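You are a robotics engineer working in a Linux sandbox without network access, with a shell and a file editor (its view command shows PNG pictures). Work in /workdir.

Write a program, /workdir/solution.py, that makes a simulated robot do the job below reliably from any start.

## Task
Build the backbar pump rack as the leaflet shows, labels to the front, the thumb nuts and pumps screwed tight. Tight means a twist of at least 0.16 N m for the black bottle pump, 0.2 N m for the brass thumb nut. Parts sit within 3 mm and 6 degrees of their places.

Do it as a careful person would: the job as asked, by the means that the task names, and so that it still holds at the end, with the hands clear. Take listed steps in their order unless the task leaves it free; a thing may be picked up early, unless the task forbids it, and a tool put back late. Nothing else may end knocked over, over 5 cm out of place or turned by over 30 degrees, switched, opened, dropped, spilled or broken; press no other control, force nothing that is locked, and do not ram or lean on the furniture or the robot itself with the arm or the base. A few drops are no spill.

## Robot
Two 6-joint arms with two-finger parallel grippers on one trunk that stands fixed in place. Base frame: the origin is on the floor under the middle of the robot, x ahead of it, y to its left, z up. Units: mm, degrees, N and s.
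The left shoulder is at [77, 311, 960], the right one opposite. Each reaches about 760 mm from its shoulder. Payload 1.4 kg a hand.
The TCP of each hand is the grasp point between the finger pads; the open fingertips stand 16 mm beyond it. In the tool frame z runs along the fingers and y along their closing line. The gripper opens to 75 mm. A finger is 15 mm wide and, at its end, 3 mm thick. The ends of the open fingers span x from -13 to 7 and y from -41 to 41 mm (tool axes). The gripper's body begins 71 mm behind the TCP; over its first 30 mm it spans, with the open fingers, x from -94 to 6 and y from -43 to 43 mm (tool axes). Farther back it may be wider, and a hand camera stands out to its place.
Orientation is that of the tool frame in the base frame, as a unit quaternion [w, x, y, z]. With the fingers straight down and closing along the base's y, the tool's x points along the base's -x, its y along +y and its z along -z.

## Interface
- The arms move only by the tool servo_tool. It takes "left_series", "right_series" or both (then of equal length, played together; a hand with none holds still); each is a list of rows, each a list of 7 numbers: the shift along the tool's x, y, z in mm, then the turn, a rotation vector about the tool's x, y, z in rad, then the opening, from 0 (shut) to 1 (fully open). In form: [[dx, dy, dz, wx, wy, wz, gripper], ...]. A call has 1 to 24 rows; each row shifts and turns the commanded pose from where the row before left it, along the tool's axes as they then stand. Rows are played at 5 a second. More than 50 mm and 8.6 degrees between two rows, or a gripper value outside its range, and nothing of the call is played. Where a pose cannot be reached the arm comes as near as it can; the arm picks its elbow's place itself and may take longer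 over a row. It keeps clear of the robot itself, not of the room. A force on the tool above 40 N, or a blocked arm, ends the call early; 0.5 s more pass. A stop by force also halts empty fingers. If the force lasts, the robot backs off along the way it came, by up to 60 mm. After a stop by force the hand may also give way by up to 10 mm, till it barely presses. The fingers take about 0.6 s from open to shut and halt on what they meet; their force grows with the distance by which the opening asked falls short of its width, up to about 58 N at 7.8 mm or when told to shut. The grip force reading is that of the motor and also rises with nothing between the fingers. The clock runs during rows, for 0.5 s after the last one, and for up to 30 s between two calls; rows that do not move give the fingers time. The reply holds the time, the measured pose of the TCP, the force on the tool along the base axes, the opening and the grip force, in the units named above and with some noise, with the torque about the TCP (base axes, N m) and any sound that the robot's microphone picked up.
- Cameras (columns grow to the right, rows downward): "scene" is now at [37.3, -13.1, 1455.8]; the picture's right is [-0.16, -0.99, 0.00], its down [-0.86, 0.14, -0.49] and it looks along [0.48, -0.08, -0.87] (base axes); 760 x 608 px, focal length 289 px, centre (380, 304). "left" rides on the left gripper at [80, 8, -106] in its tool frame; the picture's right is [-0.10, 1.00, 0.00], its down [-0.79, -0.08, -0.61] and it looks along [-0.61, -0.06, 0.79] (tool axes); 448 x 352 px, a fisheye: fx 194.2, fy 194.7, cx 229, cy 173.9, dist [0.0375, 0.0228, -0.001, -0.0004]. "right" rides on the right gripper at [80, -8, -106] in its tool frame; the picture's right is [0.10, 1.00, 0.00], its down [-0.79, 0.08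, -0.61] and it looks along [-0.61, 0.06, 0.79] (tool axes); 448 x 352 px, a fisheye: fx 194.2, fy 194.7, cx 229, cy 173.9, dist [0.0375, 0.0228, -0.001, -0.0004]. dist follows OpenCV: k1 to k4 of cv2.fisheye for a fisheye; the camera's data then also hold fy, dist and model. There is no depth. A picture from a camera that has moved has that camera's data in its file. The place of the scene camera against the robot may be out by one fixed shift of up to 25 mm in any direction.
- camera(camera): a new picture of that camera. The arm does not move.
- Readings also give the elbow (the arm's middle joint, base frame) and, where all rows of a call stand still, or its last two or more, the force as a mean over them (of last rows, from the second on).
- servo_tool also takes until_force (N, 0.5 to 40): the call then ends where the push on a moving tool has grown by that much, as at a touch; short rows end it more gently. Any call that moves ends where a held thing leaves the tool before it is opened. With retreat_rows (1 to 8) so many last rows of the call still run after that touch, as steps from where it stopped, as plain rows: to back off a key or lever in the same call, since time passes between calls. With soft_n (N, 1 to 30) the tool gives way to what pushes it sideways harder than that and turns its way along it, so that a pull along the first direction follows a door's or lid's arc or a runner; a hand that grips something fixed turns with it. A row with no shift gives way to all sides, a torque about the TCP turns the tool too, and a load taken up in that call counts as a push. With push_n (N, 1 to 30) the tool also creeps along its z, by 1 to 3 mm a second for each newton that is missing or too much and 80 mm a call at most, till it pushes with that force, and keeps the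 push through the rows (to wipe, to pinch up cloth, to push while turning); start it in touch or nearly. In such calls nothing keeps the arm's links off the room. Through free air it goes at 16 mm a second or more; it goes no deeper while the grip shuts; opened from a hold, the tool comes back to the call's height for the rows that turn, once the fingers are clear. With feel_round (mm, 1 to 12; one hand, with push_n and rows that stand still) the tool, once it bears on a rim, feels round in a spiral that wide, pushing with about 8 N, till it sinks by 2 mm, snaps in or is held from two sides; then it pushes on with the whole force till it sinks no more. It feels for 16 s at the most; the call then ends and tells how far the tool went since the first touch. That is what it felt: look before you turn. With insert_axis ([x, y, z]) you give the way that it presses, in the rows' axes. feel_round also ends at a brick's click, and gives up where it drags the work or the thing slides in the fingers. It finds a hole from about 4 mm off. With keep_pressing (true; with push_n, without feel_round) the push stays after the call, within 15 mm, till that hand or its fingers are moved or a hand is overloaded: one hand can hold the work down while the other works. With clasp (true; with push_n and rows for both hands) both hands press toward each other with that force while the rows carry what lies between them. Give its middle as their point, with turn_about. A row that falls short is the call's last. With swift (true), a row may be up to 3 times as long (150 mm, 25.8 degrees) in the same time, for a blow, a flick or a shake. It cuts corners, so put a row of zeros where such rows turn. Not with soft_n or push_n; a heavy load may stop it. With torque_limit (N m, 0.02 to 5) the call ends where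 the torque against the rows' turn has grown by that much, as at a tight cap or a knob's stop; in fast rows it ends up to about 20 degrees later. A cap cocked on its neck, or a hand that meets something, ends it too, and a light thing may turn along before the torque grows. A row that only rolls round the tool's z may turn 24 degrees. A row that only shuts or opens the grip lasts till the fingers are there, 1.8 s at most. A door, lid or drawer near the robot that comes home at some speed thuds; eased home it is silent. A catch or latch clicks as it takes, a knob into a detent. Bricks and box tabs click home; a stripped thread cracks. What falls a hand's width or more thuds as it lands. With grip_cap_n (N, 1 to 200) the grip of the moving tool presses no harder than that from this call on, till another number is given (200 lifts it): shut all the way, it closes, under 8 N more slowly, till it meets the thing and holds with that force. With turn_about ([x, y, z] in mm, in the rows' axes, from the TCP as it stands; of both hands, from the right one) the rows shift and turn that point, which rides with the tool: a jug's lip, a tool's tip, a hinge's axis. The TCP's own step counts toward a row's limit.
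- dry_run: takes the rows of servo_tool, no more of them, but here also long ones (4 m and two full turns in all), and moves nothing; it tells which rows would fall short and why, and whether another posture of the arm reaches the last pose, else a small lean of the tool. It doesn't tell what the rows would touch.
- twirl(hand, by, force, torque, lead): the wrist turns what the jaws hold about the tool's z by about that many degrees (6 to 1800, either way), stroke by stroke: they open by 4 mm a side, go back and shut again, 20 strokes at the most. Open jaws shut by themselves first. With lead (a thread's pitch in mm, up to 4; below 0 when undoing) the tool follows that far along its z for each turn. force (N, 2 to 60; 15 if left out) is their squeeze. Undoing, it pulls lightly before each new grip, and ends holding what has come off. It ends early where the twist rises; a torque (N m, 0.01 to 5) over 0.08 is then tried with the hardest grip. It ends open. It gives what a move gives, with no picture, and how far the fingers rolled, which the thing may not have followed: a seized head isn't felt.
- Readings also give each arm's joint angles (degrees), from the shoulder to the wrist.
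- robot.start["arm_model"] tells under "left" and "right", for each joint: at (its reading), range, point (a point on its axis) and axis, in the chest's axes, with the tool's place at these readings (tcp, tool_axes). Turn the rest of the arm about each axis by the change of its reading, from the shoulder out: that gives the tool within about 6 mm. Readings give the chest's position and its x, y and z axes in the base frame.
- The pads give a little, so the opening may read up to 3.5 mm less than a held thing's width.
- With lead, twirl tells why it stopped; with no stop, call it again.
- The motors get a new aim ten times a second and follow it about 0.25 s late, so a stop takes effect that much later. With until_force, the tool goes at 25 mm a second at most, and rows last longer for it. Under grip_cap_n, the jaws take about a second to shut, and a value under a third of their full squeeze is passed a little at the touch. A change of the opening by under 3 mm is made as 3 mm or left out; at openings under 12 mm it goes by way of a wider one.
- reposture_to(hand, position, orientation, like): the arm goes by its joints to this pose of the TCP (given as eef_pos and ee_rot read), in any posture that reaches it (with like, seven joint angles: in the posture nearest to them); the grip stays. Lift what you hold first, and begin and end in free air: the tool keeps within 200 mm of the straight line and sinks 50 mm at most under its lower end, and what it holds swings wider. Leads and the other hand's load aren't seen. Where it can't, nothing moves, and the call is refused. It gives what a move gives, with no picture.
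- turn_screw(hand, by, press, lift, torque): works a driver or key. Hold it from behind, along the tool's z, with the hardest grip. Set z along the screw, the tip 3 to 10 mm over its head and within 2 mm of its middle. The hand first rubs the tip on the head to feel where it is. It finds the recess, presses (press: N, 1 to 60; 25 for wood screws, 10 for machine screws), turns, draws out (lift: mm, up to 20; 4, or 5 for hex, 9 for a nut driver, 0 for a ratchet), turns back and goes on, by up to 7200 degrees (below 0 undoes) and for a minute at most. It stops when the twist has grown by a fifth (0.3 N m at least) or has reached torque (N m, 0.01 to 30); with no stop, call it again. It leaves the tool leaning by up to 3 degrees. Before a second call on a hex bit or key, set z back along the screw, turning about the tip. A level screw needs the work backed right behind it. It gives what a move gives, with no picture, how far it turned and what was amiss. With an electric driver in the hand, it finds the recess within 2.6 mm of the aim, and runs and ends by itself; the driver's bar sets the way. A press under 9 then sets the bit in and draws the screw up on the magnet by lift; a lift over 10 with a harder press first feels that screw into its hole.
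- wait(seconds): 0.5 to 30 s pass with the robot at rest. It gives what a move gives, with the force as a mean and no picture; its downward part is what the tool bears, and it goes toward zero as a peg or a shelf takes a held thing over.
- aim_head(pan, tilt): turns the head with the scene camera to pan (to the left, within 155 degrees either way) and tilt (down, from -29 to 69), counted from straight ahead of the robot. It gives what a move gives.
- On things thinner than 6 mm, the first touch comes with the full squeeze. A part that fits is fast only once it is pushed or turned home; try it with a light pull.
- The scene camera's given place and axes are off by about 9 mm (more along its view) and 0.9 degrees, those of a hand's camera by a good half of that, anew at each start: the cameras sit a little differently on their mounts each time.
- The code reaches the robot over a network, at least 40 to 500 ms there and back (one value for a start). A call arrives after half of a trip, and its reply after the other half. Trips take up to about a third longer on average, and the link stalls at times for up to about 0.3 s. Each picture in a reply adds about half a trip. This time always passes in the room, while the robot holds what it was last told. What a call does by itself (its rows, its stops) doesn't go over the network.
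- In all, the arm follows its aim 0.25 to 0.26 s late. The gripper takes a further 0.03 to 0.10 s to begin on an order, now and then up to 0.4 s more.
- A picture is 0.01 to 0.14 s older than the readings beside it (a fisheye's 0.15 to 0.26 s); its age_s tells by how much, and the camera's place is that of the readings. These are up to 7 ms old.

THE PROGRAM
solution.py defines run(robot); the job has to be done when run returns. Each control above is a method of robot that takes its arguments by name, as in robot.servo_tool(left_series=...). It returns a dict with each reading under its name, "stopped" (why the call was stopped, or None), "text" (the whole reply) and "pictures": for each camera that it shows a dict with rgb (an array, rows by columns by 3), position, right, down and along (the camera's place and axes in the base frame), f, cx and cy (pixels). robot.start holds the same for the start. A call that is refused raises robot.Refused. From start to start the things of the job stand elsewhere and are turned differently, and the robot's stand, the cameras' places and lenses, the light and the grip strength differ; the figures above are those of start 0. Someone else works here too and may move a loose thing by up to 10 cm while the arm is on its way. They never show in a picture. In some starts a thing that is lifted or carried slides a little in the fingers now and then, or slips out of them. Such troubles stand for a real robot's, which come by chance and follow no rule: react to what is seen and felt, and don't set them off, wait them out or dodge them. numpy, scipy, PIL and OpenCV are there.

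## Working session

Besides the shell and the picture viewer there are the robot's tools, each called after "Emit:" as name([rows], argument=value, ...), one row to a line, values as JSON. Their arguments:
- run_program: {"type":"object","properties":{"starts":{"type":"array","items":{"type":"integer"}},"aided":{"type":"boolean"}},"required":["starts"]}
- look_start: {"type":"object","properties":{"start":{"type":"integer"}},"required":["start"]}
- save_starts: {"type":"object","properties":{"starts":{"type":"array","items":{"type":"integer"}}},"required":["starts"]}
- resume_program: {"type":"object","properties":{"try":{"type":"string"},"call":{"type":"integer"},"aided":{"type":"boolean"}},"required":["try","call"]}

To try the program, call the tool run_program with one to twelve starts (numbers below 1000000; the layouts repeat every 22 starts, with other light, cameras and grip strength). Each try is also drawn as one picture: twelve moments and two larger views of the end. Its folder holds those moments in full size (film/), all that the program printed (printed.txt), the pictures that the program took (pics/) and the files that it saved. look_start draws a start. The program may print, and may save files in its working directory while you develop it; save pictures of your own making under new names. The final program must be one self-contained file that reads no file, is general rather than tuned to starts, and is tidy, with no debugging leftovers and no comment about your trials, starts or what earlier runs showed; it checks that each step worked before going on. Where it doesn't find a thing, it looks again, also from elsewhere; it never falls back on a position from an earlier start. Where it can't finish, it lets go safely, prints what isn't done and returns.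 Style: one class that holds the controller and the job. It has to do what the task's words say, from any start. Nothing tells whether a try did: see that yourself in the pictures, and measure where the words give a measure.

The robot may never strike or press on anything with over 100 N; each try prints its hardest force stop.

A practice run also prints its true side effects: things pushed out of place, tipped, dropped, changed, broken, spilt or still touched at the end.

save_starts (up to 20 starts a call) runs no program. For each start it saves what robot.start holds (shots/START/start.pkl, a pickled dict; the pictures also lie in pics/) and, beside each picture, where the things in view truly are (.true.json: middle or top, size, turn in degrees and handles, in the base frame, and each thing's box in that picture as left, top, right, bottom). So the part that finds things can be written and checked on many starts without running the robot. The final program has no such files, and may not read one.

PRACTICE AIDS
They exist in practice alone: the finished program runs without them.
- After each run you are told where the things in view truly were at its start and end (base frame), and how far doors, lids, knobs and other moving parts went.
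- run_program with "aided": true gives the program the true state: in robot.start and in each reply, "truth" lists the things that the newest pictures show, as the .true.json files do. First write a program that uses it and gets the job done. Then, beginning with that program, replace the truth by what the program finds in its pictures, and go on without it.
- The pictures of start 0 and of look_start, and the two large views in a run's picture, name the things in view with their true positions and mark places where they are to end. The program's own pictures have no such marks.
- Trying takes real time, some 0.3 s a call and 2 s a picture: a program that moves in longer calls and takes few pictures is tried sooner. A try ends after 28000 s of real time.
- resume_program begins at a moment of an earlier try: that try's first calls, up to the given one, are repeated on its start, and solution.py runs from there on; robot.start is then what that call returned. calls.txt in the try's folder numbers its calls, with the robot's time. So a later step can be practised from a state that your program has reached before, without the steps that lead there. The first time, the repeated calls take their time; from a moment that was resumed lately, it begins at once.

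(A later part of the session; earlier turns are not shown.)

```bash
cd /workdir; cat src/00*.py 2>/dev/null; cat src/10_geometry.py src/20_camera.py src/30_shapes.py
```

```text
"""Builds the backbar pump rack with two soft arms.

The arms are calibrated from their own cameras, every part is located by fitting
its shape to the pictures, and every step is looked at again before the next.
Lengths are in mm and angles in degrees.
"""
import collections
import contextlib
import copy
import functools
import itertools

import cv2
import numpy as np
from scipy import ndimage, sparse
from scipy.spatial import ConvexHull
from scipy.spatial.transform import Rotation

# ------------------------------------------------------------------ poses

X, Y, Z = np.eye(3)


def unit(v):
    v = np.asarray(v, float)
    return v / (np.linalg.norm(v, axis=-1, keepdims=True) + 1e-12)


def wrap(angle, period=360):
    return (angle + period / 2) % period - period / 2


def grid(*axes):
    return np.array(list(itertools.product(*map(np.atleast_1d, axes))), float)


def shift(x=0.0, y=0.0, z=0.0):
    x, y, z = np.broadcast_arrays(x, y, z)
    pose = np.tile(np.eye(4), x.shape + (1, 1))
    pose[..., 0, 3], pose[..., 1, 3], pose[..., 2, 3] = x, y, z
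    return pose


def turn(axis, angle):
    """Pose turned about the axis 0, 1 or 2; angle may be an array."""
    angle = np.radians(angle)
    pose = np.tile(np.eye(4), np.shape(angle) + (1, 1))
    i, j = (axis + 1) % 3, (axis + 2) % 3
    pose[..., i, i] = pose[..., j, j] = np.cos(angle)
    pose[..., j, i], pose[..., i, j] = np.sin(angle), -np.sin(angle)
    return pose


def flat_pose(x, y, z, yaw=0.0):
    return shift(x, y, z) @ turn(2, yaw)


def inverse(pose):
    return np.linalg.inv(pose)


def apply(pose, points):
    return np.asarray(points, float) @ np.swapaxes(pose[..., :3, :3], -1, -2) + (
        pose[..., None, :3, 3] if np.ndim(points) > 1 else pose[..., :3, 3])


def from_twist(twist):
    pose = shift(*twist[:3])
    pose[:3, :3] = Rotation.from_rotvec(twist[3:], degrees=True).as_matrix()
    return pose


def to_twist(pose):
    return np.r_[pose[:3, 3], Rotation.from_matrix(pose[:3, :3]).as_rotvec(degrees=True)]


def yaw_of(pose):
    return np.degrees(np.arctan2(pose[1, 0], pose[0, 0]))


def lean_of(pose):
    return np.degrees(np.arccos(np.clip(pose[2, 2], -1, 1)))


def between(start, end, step, swing):
    """Poses along the straight way from start to end, without start."""
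    twist = to_twist(inverse(start) @ end)
    count = int(np.ceil(max(np.linalg.norm(twist[:3]) / step, np.linalg.norm(twist[3:]) / swing, 1e-6)))
    return np.array([start @ from_twist(twist * (i + 1) / count) for i in range(count)])


def pointing(azimuth, tilt):
    """Tool with a level closing line, its fingers tilted from straight down toward azimuth."""
    return turn(2, azimuth) @ turn(1, 180 - np.asarray(tilt, float))


# ------------------------------------------------------------------ arms

SIDE = {"left": 1, "right": -1}
JOINT_MIN = np.array([-148.0, -88, 2, -88, 2, -118])
JOINT_MAX = np.array([66.0, 118, 175, 88, 178, 118])  # the first keeps the arm off the robot's chest
UPPER_ARM, FOREARM, WRIST, FLANGE = 264.0, (245.0, 60.0), 74.0, (166.3, -44.0)
FRICTION = np.array([(-0.27, -1.0, -0.75, -0.5, -0.5, -0.4),  # how far a joint trails its command, going back
                     (0.27, 0.78, 0.3, 0.55, 0.5, 0.42)])  # and forth
SCATTER = np.array([0.08, 0.14, 0.3, 0.17, 0.13, 0.13])  # how far from its aim it comes to rest
RUN_UP = np.array([0.4, 0.9, 0.9, 0.9, 0.9, 0.9])  # the way that it needs to end one move like another
OPEN = 75.0
BACKLASH = np.array([0.13, 0.06, 0.03, 0.03, 0.08, 0.05])
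FLEX = np.array([0.0, 0.045, 0.1, 0.4, 0.5, 0.3])  # degrees per N m
ERROR_SPREAD = np.r_[0.8, 0.4, 0.5, 2, 2, 3.5,  # the joints' zeros
                     0.6, 0.6, 0.6, 0.35, 0.35, 0.35,  # the camera's seat
                     7, 4, 4, 0.3, 0.6, 0.1]  # the shoulder's seat


def shoulder(hand):
    return np.array([60.0, 300.0 * SIDE[hand], 960.0])


def links(hand, joints):
    """Frames of the six joints and of the tool."""
    side, q = SIDE[hand], np.moveaxis(np.asarray(joints, float), -1, 0)
    steps = (shift(*shoulder(hand)) @ turn(2, -side * q[0]),
             shift(20) @ turn(1, q[1]),
             shift(z=UPPER_ARM) @ turn(1, q[2] - 90),
             shift(FOREARM[0], 0, FOREARM[1]) @ turn(1, q[3]),
             shift(WRIST) @ turn(2, side * (q[4] - 90)),
             turn(0, -side * q[5]),
             shift(FLANGE[0], 0, FLANGE[1]) @ turn(1, 90))
    return list(itertools.accumulate(steps, np.matmul))


def forward(hand, joints):
    return links(hand, joints)[-1]


def solve_arm(hand, pose):
    """Joint angles for tool poses, and what is to spare of reach and joint ranges."""
    side, fore = SIDE[hand], np.hypot(*FOREARM)
    wrist = pose[..., :3, 3] - FLANGE[0] * pose[..., :3, 2] + FLANGE[1] * pose[..., :3, 0] - shoulder(hand)
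    azimuth = np.degrees(np.arctan2(wrist[..., 1], wrist[..., 0]))
    local = turn(2, -azimuth) @ pose
    pitch = wrap(np.degrees(np.arctan2(-local[..., 2, 2], local[..., 0, 2])) - 90) + 90
    yaw = np.degrees(np.arcsin(np.clip(local[..., 1, 2], -1, 1)))
    out = np.hypot(wrist[..., 0], wrist[..., 1]) - 20 - WRIST * np.cos(np.radians(pitch))
    up = wrist[..., 2] + WRIST * np.sin(np.radians(pitch))
    span = np.hypot(out, up)

    def corner(a, b, c):
        return np.degrees(np.arccos(np.clip((a * a + b * b - c * c) / (2 * a * b), -1, 1)))

    lift = np.degrees(np.arctan2(out, up)) - corner(UPPER_ARM, span, fore)
    elbow = 180 - corner(UPPER_ARM, fore, span) + np.degrees(np.arctan2(FOREARM[1], FOREARM[0]))
    rest = turn(2, -yaw) @ turn(1, -pitch) @ local
    roll = -side * np.degrees(np.arctan2(rest[..., 2, 1], rest[..., 1, 1]))
    joints = np.stack([-side * azimuth, lift, elbow, pitch - lift - elbow + 90, 90 + side * yaw, roll], -1)
    in_range = np.minimum(joints - JOINT_MIN, JOINT_MAX - joints).min(-1)
    return joints, np.minimum(UPPER_ARM + fore - span, 2 * in_range)


def jacobian(hand, joints, point):
    """Shift of a point that rides with the tool, and the tool's turn, per degree of each joint."""
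    side, frames = SIDE[hand], links(hand, joints)
    axes = np.array([f[:3, :3] @ a for f, a in zip(frames, (-side * Z, Y, Y, Y, side * Z, -side * X))])
    arms = point - np.array([f[:3, 3] for f in frames[:6]])
    return np.r_[np.radians(np.cross(axes, arms).T), axes.T]


def best_steps(slope, miss):
    """The steps of those joints that, for all their scatter, should leave least of a miss."""
    options = []
    for chosen in itertools.product((0, 1), repeat=6):
        used = slope * chosen
        steps = np.linalg.solve(used.T @ used + 0.03 * np.eye(6), used.T @ miss)
        options.append((miss @ (miss - used @ steps) + np.sum((0.6 * SCATTER * used) ** 2) + 0.02 * sum(chosen), steps))
    return min(options, key=lambda option: option[0])[1]


def sag(hand, joints):
    """How far the links bend under their own weight, joint by joint."""
    frames = links(hand, joints)
    masses = ((1.15, frames[2][:3, 3], 2), (0.9, frames[3][:3, 3], 3), (0.9, apply(frames[6], [-40, 0, -120]), 6))
    torque = sum(-9.81e-3 * kg * np.degrees(jacobian(hand, joints, at)[2]) * (np.arange(6) < carried_by)
                 for kg, at, carried_by in masses)
    return FLEX * torque


# ------------------------------------------------------------------ cameras

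class View:
    """A picture with its lens and the pose of its camera."""

    def __init__(self, picture, hand=None):
        self.rgb, self.hand = np.ascontiguousarray(picture["rgb"], np.uint8), hand
        self.focal = np.array([picture["f"], picture.get("fy", picture["f"])])
        self.centre = np.array([picture["cx"], picture["cy"]])
        self.fisheye = picture.get("dist")
        left, _, right = np.linalg.svd(np.array([picture["right"], picture["down"], picture["along"]], float).T)
        self.pose = shift(*picture["position"])
        self.pose[:3, :3] = left @ right
        self.joints = self.opening = self.mount = None

    @property
    def blind(self):
        """The solids of the camera's own gripper."""
        if self.mount is None:
            return np.zeros((0, 10, 4))
        return Part("gripper", gripper_shape(round(self.opening)), self.pose @ inverse(self.mount)).planes(1.2)

    def tint(self, gains):
        self.rgb = np.rint(self.rgb * gains).clip(0, 255).astype(np.uint8)

    def _stretch(self, angle):
        return 1 + sum(k * angle ** (2 * i + 2) for i, k in enumerate(self.fisheye))

    def lens(self, points):
        """Pixels of points given in the camera's frame."""
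        if self.fisheye is None:
            scale = 1 / np.maximum(points[..., 2], 1e-3)
        else:
            radius = np.hypot(points[..., 0], points[..., 1]) + 1e-9
            angle = np.arctan2(radius, points[..., 2])
            scale = angle * self._stretch(np.minimum(angle, 1.6)) / radius
        return points[..., :2] * scale[..., None] * self.focal + self.centre

    def project(self, points):
        return self.lens((np.asarray(points, float) - self.pose[:3, 3]) @ self.pose[:3, :3])

    def bearings(self, pixels):
        """Unit rays through pixels, in the camera's frame."""
        plane = (np.asarray(pixels, float) - self.centre) / self.focal
        radius = np.linalg.norm(plane, axis=-1, keepdims=True) + 1e-9
        angle = np.arctan(radius)
        if self.fisheye is not None:
            for _ in range(10):
                angle = radius / self._stretch(angle)
        return np.concatenate([plane * np.sin(angle) / radius, np.cos(angle)], -1)

    def on_level(self, pixels, height):
        rays = self.bearings(pixels) @ self.pose[:3, :3].T
        return self.pose[:3, 3] + rays * (height - self.pose[2, 3]) / np.minimum(rays[..., 2:], -1e-3)

    def inside(self, pixels, border=3):
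        height, width = self.rgb.shape[:2]
        ok = np.all((pixels >= border) & (pixels <= [width - 1 - border, height - 1 - border]), -1)
        if self.fisheye is not None:
            ok &= np.linalg.norm(pixels - self.centre, axis=-1) < LENS_CIRCLE - border
        return ok

    def open_sight(self, known=()):
        """1 where the picture shows the room, 0 where it shows known parts, the camera's own gripper or nothing."""
        height, width = self.rgb.shape[:2]
        pixels = np.stack(np.meshgrid(np.arange(2, width, 4), np.arange(2, height, 4)), -1).reshape(-1, 2)
        clear = self.inside(pixels) & ~hidden(apply(self.pose, 500 * self.bearings(pixels)), self.pose[:3, 3], self.blind)
        clear = cv2.resize(clear.reshape(height // 4, -1).astype(np.float32), (width, height), interpolation=cv2.INTER_NEAREST)
        for part in known:
            for points in part.shape.wires:
                local = apply(inverse(self.pose) @ part.pose, points)
                if local[:, 2].min() > 0:
                    cv2.fillConvexPoly(clear, cv2.convexHull(np.rint(self.lens(local).clip(-2000, 2000)).astype(np.int32)), 0)
        return clear


LENS_CIRCLE = 226


def find_features(view, mask):
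    sift = cv2.SIFT_create(1200, contrastThreshold=0.015, enable_precise_upscale=True)
    points, codes = sift.detectAndCompute(cv2.cvtColor(view.rgb, cv2.COLOR_RGB2GRAY), mask.astype(np.uint8))
    if codes is None:
        return np.zeros((0, 2)), np.zeros((0, 128), np.float32)
    pixels = np.array([p.pt for p in points])
    first = np.unique(pixels.round(2), axis=0, return_index=True)[1]
    return pixels[first], np.sqrt(codes[first] / codes[first].sum(1, keepdims=True))


def match_features(first, second):
    """Index pairs of features that are each other's clear best."""
    if min(len(first), len(second)) < 2:
        return np.zeros((0, 2), int)
    gap = np.sqrt(np.maximum(2 - 2 * first @ second.T, 0))
    best, two = gap.argmin(1), np.partition(gap, 1, axis=1)
    clear = (two[:, 0] < 0.78 * two[:, 1]) & (gap.argmin(0)[best] == np.arange(len(best)))
    return np.c_[np.flatnonzero(clear), best[clear]]


def landmarks(views, pixels, matches, tolerance):
    """Chains matches into points in space; gives the points and rows of view, point, pixel."""
    first = np.r_[0, np.cumsum([len(p) for p in pixels])]
    owner = np.repeat(np.arange(len(views)), np.diff(first))
    rays = np.concatenate([v.bearings(p) @ v.pose[:3, :3].T for v, p in zip(views, pixels)])
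    eyes = np.array([v.pose[:3, 3] for v in views])[owner]
    a, b = np.concatenate([m + first[[i, j]] for (i, j), m in matches.items()]).T
    meet = np.abs(np.sum(unit(np.cross(eyes[b] - eyes[a], rays[a])) * rays[b], 1)) < tolerance
    graph = sparse.coo_matrix((np.ones(meet.sum()), (a[meet], b[meet])), (len(rays),) * 2)
    count, chain = sparse.csgraph.connected_components(graph, directed=False)
    across = np.eye(3) - rays[:, :, None] * rays[:, None]
    normal, pull = np.tile(1e-9 * np.eye(3), (count, 1, 1)), np.zeros((count, 3, 1))
    np.add.at(normal, chain, across)
    np.add.at(pull, chain, across @ eyes[:, :, None])
    points = np.linalg.solve(normal, pull)[..., 0]
    depth = np.sum((points[chain] - eyes) * rays, 1)
    miss = np.linalg.norm(np.cross(points[chain] - eyes, rays), axis=1)
    size = np.bincount(chain)
    good = size >= 3
    good &= np.bincount(np.unique(np.c_[chain, owner], axis=0)[:, 0]) == size
    good[chain[(depth < 60) | (depth > 8000) | (miss > 1.2 * tolerance * depth)]] = False
    used = good[chain]
    return points[good], owner[used], (np.cumsum(good) - 1)[chain[used]], np.concatenate(pixels)[used]


def reduce_bundle(views, points, seen_in, seen_point, seen_at):
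    """Normal equations for steps of the cameras, and a function that lets the points follow them."""
    poses = np.array([v.pose for v in views])[seen_in]
    local = np.einsum("nji,nj->ni", poses[:, :3, :3], points[seen_point] - poses[:, :3, 3])
    nudged = local[:, None] + np.r_[np.zeros((1, 3)), 0.01 * np.eye(3)]
    pixels = np.zeros((len(local), 4, 2))
    for i, view in enumerate(views):
        pixels[seen_in == i] = view.lens(nudged[seen_in == i])
    miss = seen_at - pixels[:, 0]
    error = np.linalg.norm(miss, axis=1)
    weight = 1 / (0.35 * np.hypot(1, error / max(0.4, 2 * np.median(error))))
    slope = (pixels[:, 1:] - pixels[:, :1]).transpose(0, 2, 1) / 0.01 * weight[:, None, None]
    miss = (miss * weight[:, None]).ravel()

    def blocks(values, column, columns):
        size = (2 * len(values), values.shape[2] * columns)
        return sparse.bsr_matrix((values, column, np.arange(len(values) + 1)), size).tocsr()

    by_camera = blocks(np.concatenate([-slope, np.radians(np.cross(slope, local[:, None]))], 2), seen_in, len(views))
    slope = slope @ poses[:, :3, :3].transpose(0, 2, 1)
    by_point = blocks(slope, seen_point, len(points))
    own = np.zeros((len(points), 3, 3))
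    np.add.at(own, seen_point, slope.transpose(0, 2, 1) @ slope)
    own += 1e-5 * np.trace(own, axis1=1, axis2=2)[:, None, None] * np.eye(3)
    own = sparse.bsr_matrix((np.linalg.inv(own), np.arange(len(points)), np.arange(len(points) + 1))).tocsr()
    mixed, pull = by_camera.T @ by_point, by_point.T @ miss

    def follow(step):
        move = (own @ (pull - mixed.T @ step)).reshape(-1, 3)
        limit = 0.4 * np.linalg.norm(points - poses[:, :3, 3].mean(0), axis=1, keepdims=True)
        return points + move * np.minimum(1, limit / (np.linalg.norm(move, axis=1, keepdims=True) + 1e-9))

    normal = (by_camera.T @ by_camera - mixed @ own @ mixed.T).toarray()
    return normal, by_camera.T @ miss - mixed @ (own @ pull), follow, np.median(error)


# ------------------------------------------------------------------ shapes

PRINTED = -1e-6  # in place of a radius: the edge of something printed on its first face


class Shape:
    """Convex solids for hiding and bumping, and samples along the edges for fitting.

    A sample is a point, its edge's direction, the two faces that meet there and the edge's radius.
    """

    def __init__(self, colour=None):
        self.colour, self.samples, self.wires = colour, np.zeros((0, 13)), []
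        self.trim = None  # a piece of another colour
        self.printed = None  # points on what is printed on its front, and plain points beside them
        self.solids, self.bounds, self.skin = np.zeros((0, 10, 4)), np.zeros((0, 2, 3)), np.zeros((0, 3))

    @staticmethod
    def count(length):
        return int(np.ceil(1.3 * np.sqrt(length)))

    def solid(self, corners):
        corners = np.array(corners, float)
        planes = np.unique(ConvexHull(corners).equations.round(4) * [1, 1, 1, -1] + 0.0, axis=0)
        self.solids = np.r_[self.solids, np.resize(planes, (1, 10, 4))]
        self.bounds = np.r_[self.bounds, [[corners.min(0), corners.max(0)]]]
        touches = np.abs(corners @ planes[:, :3].T - planes[:, 3]) < 0.1
        lines = [np.linspace(corners[a], corners[b], 2 + int(np.linalg.norm(corners[a] - corners[b]) / 8))[1:-1]
                 for a, b in np.argwhere(np.triu(touches.astype(int) @ touches.T, 1) >= 2)]
        self.wires.append(np.concatenate([corners] + lines))
        self.skin = np.concatenate(self.wires)
        return self

    def block(self, *spans):
        return self.solid(list(itertools.product(*spans)))

    def prism(self, x, y, zs, radius):
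        ring = apply(turn(2, np.arange(8) * 45.0 + 22.5), 1.04 * radius * X)
        return self.solid(np.r_[ring + [x, y, zs[0]], ring + [x, y, zs[1]]])

    def edge(self, points, direction, face, other, radius=0.0):
        columns = np.broadcast_arrays(points, direction, face, other)
        self.samples = np.r_[self.samples, np.c_[np.hstack(columns), np.full(len(points), radius)]]
        return self

    def line(self, start, end, face, other, radius=0.0):
        start, end = np.asarray(start, float), np.asarray(end, float)
        count = self.count(np.linalg.norm(end - start))
        points = start + (np.arange(count)[:, None] + 0.5) / count * (end - start)
        return self.edge(points, unit(end - start), face, other, radius)

    def outline(self, *spans, radius=0.0, corner=0.0, sense=1, axes=(0, 1, 2), ends=(0, 1)):
        """Edges of a box; radius rounds them all, corner the upright ones; sense -1 makes it a recess."""
        spans = np.array(spans, float)
        for axis in axes:
            i, j = (axis + 1) % 3, (axis + 2) % 3
            rounding, short = (max(radius, corner), radius) if axis == 2 else (radius, max(radius, corner))
            for a, b in itertools.product((0, 1), repeat=2):
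                if axis == 2 or (a if i == 2 else b) in ends:
                    faces = np.eye(3)[[i, j]] * [[2 * a - 1], [2 * b - 1]]
                    middle = spans[[i, j], [a, b]] @ np.abs(faces) - rounding * faces.sum(0)
                    start, end = middle + np.outer(spans[axis] + [short, -short], np.eye(3)[axis])
                    self.line(start, end, *(faces * [sense, sense, 1]), rounding)
        return self

    def box(self, *spans, **rounding):
        return self.block(*spans).outline(*spans, **rounding)

    def recess(self, xs, ys, top):
        return self.outline(xs, ys, (top, top), sense=-1, axes=(0, 1), ends=(1,))

    def rim(self, x, y, z, radius, face=1, sense=1):
        out = apply(turn(2, np.linspace(0, 360, 2 * self.count(6 * radius), endpoint=False)), X)
        return self.edge([x, y, z] + radius * out, np.cross(Z, out), face * Z, sense * out)

    def rod(self, x, y, zs, radius, rims=(0, 1)):
        for way in (1, -1):
            self.line(*[[x, y, z] for z in zs[::way]], 0 * Z, 0 * Z, radius)
        for end in rims:
            self.rim(x, y, zs[end], radius, 2 * end - 1)
        return self.prism(x, y, zs, radius)


class Part:
    """A thing with a shape and a pose."""

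    def __init__(self, name, shape, pose):
        self.name, self.shape, self.pose = name, shape, pose

    def planes(self, grown=0.0):
        planes = self.shape.solids.copy()
        planes[..., :3] = planes[..., :3] @ self.pose[:3, :3].T
        planes[..., 3] += planes[..., :3] @ self.pose[:3, 3] + grown
        return planes


def about(middle, size):
    return middle - size / 2, middle + size / 2


# The parts' frames lie under their middles, with the axes of the rack when they are in place:
# x to the back, y to the left, z up.
COLOURS = ("purple", "orange", "green")
PITCH, POST_Y = 72.0, 123.0
POCKET_X, PAN_X, SLOT_X = 42.3, -23.0, -66.3
BASE_TOP, BLOCK_TOP, RAIL_TOP, POST_TOP, STUD_TOP = 6.9, 28.2, 18.8, 108.1, 122.0
NECK_TOP, PLATE, TUBE, COLLAR_SEAT = 122.6, 4.6, 96.0, 109.4
STAND_TOP, STAND_PITCH, REST_TOP, HOLDER_FLOOR = 103.0, 75.0, 14.0, 5.0
LEAFLET_LEAN, TABLE_SKIN = 30.0, 4.2


def rack_shape():
    shape = Shape("grey").box((-75, 75), (-135, 135), (0, BASE_TOP))
    shape.box(about(POCKET_X, 60.4), about(0, 208.2), (BASE_TOP, BLOCK_TOP))
    shape.box(about(SLOT_X + 0.2, 16.2), about(0, 207.8), (BASE_TOP, RAIL_TOP))
    for y in (-PITCH, 0, PITCH):
        shape.recess(about(POCKET_X, 49.5), about(y, 49.5), BLOCK_TOP)
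        shape.recess(about(SLOT_X, 6.4), about(y, 51.3), RAIL_TOP)
    for side in (-1, 1):
        shape.rod(POCKET_X, side * POST_Y, (BASE_TOP, POST_TOP), 7, rims=(1,))
        shape.rod(POCKET_X, side * POST_Y, (POST_TOP, STUD_TOP), 2.3, rims=(1,))
        for x, y in ((28.6, 85), (-28.6, 85), (0, 104.1)):
            shape.prism(PAN_X + x, side * y, (BASE_TOP, 15.7), 2.5)
    return shape


def bottle_shape(colour):
    shape = Shape(colour).box(about(0, 46.4), about(0, 46.4), (0, 96.9), radius=3.5)
    for side in (-1, 1):
        corners = [(side * 23.4, y, z) for y, z in ((-18, 33.5), (18, 33.5), (18, 83.8), (-18, 83.8))]
        for start, end, inward in zip(corners, corners[1:] + corners[:1], (Z, -Y, -Z, Y)):
            shape.line(start, end, side * X, inward, PRINTED)
    shape.printed = grid(-23.2, (-15, -5, 5, 15), (38, 44, 79)), grid(-23.2, (-15, -5, 5, 15), (14, 20, 26))
    return shape.rod(0, 0, (99.3, NECK_TOP), 11.3, rims=(1,)).rim(0, 0, NECK_TOP, 9.6, sense=-1)


def tag_shape(colour):
    shape = Shape(colour).box(about(0, 4.6), about(0, 49.6), (0, 36))
    shape.printed = [grid(-2.3, np.arange(-18, 19, 1.5), heights) for heights in ((23, 24.5, 26), (16.3, 32.5, 33))]
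    return shape


def keeper_shape():
    shape = Shape("grey").box(about(0, 40), about(0, 270), (0, PLATE))
    for y, radius in ((-POST_Y, 3.4), (-PITCH, 13.2), (0, 13.2), (PITCH, 13.2), (POST_Y, 3.4)):
        shape.rim(0, y, PLATE, radius, sense=-1)
    return shape


def pump_shape():
    shape = Shape("black").rod(0, 0, (0, 17.8), 16).rod(0, 0, (19.5, 24.2), 9, rims=(1,))
    shape.rod(0, 0, (24.2, 33.4), 4.5, rims=()).rod(0, 0, (33.4, 42), 11.3)
    shape.trim = Shape("white").rod(0, 0, (-TUBE, -24), 2.3, rims=()).rod(0, 0, (-10, 0), 6.1, rims=())
    return shape.box((-27.7, -11), about(0, 7.6), (35.3, 41.6), radius=1).prism(0, 0, (-TUBE, 0), 2)


def pan_shape():
    shape = Shape("black").outline(about(0, 48.6), about(0, 199), (0, 15.6), radius=1, corner=3)
    for side in (-1, 1):
        shape.block(about(side * 23, 2.6), about(0, 199), (0, 15.6))
        shape.block(about(0, 48.6), about(side * 98.2, 2.6), (0, 15.6))
    return shape.block(about(0, 46), about(0, 196), (0, 2))


def grate_shape():
    shape = Shape("grey").outline(about(0, 39.8), about(0, 187.6), (10.1, 10.1), axes=(0, 1), ends=(1,))
    return shape.block(about(0, 39.8), about(0, 187.6), (0, 10.1)).rod(0, 0, (10.1, 24.7), 6.2)


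def stand_shape():
    shape = Shape("wood").box(about(0, 226), about(0, 46), (STAND_TOP - 5, STAND_TOP))
    for side in (-1, 1):
        shape.block(about(side * 109, 8), about(0, 46), (0, STAND_TOP - 5))
    return shape.block(about(0, 226), about(0, 46), (0, 6))


def leaflet_shape():
    shape, tip = Shape("white").outline((0, 0), about(0, 421), (3, 306), axes=(1, 2)), turn(1, LEAFLET_LEAN)
    shape.samples[:, :12] = (shape.samples[:, :12].reshape(-1, 3) @ tip[:3, :3].T).reshape(-1, 12)
    return shape.solid([(x, y, z) for x, z in ((0, 0), (153, 265), (160, 265), (160, 0)) for y in (-210, 210)])


SHAPES = {"rack": rack_shape(), "keeper": keeper_shape(), "pump": pump_shape(), "pan": pan_shape(),
          "grate": grate_shape(), "stand": stand_shape(), "leaflet": leaflet_shape(),
          "nut": Shape("brass").rod(0, 0, (5, 13), 12.9).rod(0, 0, (0, 5), 7, rims=(0,)).rim(0, 0, 13, 3.05, sense=-1),
          "holder": Shape("wood").box(about(0, 32), about(0, 224), (0, 16)),
          "deck": Shape().block((-95, 153), about(0, 886), (825, 862)),
          "rest": Shape("wood").block((-23, 23), (-107, -93), (0, REST_TOP)).block((-23, 23), (93, 107), (0, REST_TOP)),
          **{f"{colour} bottle": bottle_shape(colour) for colour in COLOURS},
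          **{f"{colour} tag": tag_shape(colour) for colour in COLOURS}}
TABLE = Part("table", Shape().block((-260, 380), about(0, 900), (-40, TABLE_SKIN)), np.eye(4))


@functools.lru_cache(maxsize=200)
def gripper_shape(opening, margin=0.0):
    """Fingers, body, wrist and camera in the tool's frame; all but the fingers are grown by margin."""
    shape = Shape("black")
    sections = ((16, -4, 7, 2.5), (-12, -26, 7.5, 7), (-68, -78, 8, 29))  # z, least and most x, thickness
    for side in (-1, 1):
        for pair in (sections[:2], sections[1:]):
            shape.solid([(x, side * (opening / 2 + y), z) for z, *xs, thick in pair for x in xs for y in (0, thick)])
    grown = np.array([-margin, margin])
    shape.block(*(np.array([(-94, 6), (-46, 46), (-100, -65)]) + grown))
    shape.block(*(np.array([(-75, -13), (-31, 31), (-220, -100)]) + grown))
    if margin:
        shape.block(*(np.array([(-13, 78), (-14, 14), (-130, -116)]) + grown))
        cube = list(itertools.product(*(np.array([(-12, 12), (-20, 20), (-12, 12)]) + grown)))
        shape.solid(apply(shift(87, 0, -116) @ turn(1, -37.6), cube))
    return shape


def finger_outline():
    """The silhouette of the open fingers and the wrist, as the hand's own camera sees it."""
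    shape = Shape("black")
    outer = np.array([(7.15, 39.6, 14), (7.35, 44.2, -12.75), (8, 58.8, -49.7)])
    inner = np.array([(-4.85, 37.1, 13), (-16.5, 37.3, 0.95), (-51.6, 39.35, -40)])
    for side in (-1, 1):
        for corners, facing in ((outer, side), (inner, -side)):
            for start, end in zip(corners, corners[1:]):
                shape.line(start * [1, side, 1], end * [1, side, 1], X, facing * Y)
        shape.line((7.15, side * 37.5, 13.8), (7.15, side * 38.5, 13.8), X, Z)
        shape.line(*[(-43.1, 0, z) for z in (-95, -125)[::side]], 0 * Z, 0 * Z, 28.2)
    return shape


def depth_in(points, planes):
    """The least distance of points from solids; it is negative inside one."""
    if not len(points) or not len(planes):
        return np.inf
    flat = planes.transpose(1, 0, 2).reshape(-1, 4).astype(np.float32)
    return float((flat[:, :3] @ points.T.astype(np.float32) - flat[:, 3:]).reshape(10, -1).max(0).min())


def clearance(moving, poses, obstacles, enough=25.0, floor=True):
    """For each pose of the tool, the gap between parts that ride with it and the table or the obstacles."""
    skin = np.concatenate([apply(p.pose, p.shape.skin) for p in moving])
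    planes = np.concatenate([p.planes() for p in moving])
    others = np.concatenate([apply(p.pose, p.shape.skin) for p in obstacles])
    solids = np.concatenate([p.planes() for p in obstacles])
    middle = np.concatenate([apply(p.pose, p.shape.bounds.mean(1)) for p in obstacles])
    half = np.concatenate([np.ptp(p.shape.bounds, axis=1) / 2 @ np.abs(p.pose[:3, :3]).T for p in obstacles]) + enough
    low, high, gaps = skin.min(0) - enough, skin.max(0) + enough, []
    for pose in poses:
        points, local = apply(pose, skin), apply(inverse(pose), others)
        near = np.all((middle + half > points.min(0)) & (middle - half < points.max(0)), 1)
        top = (middle + half)[near, 2].max(initial=0)
        gaps.append(min(enough, points[:, 2].min() if floor else enough, depth_in(points[points[:, 2] < top], solids[near]),
                        depth_in(local[np.all((local > low) & (local < high), 1)], planes)))
    return np.array(gaps)
```

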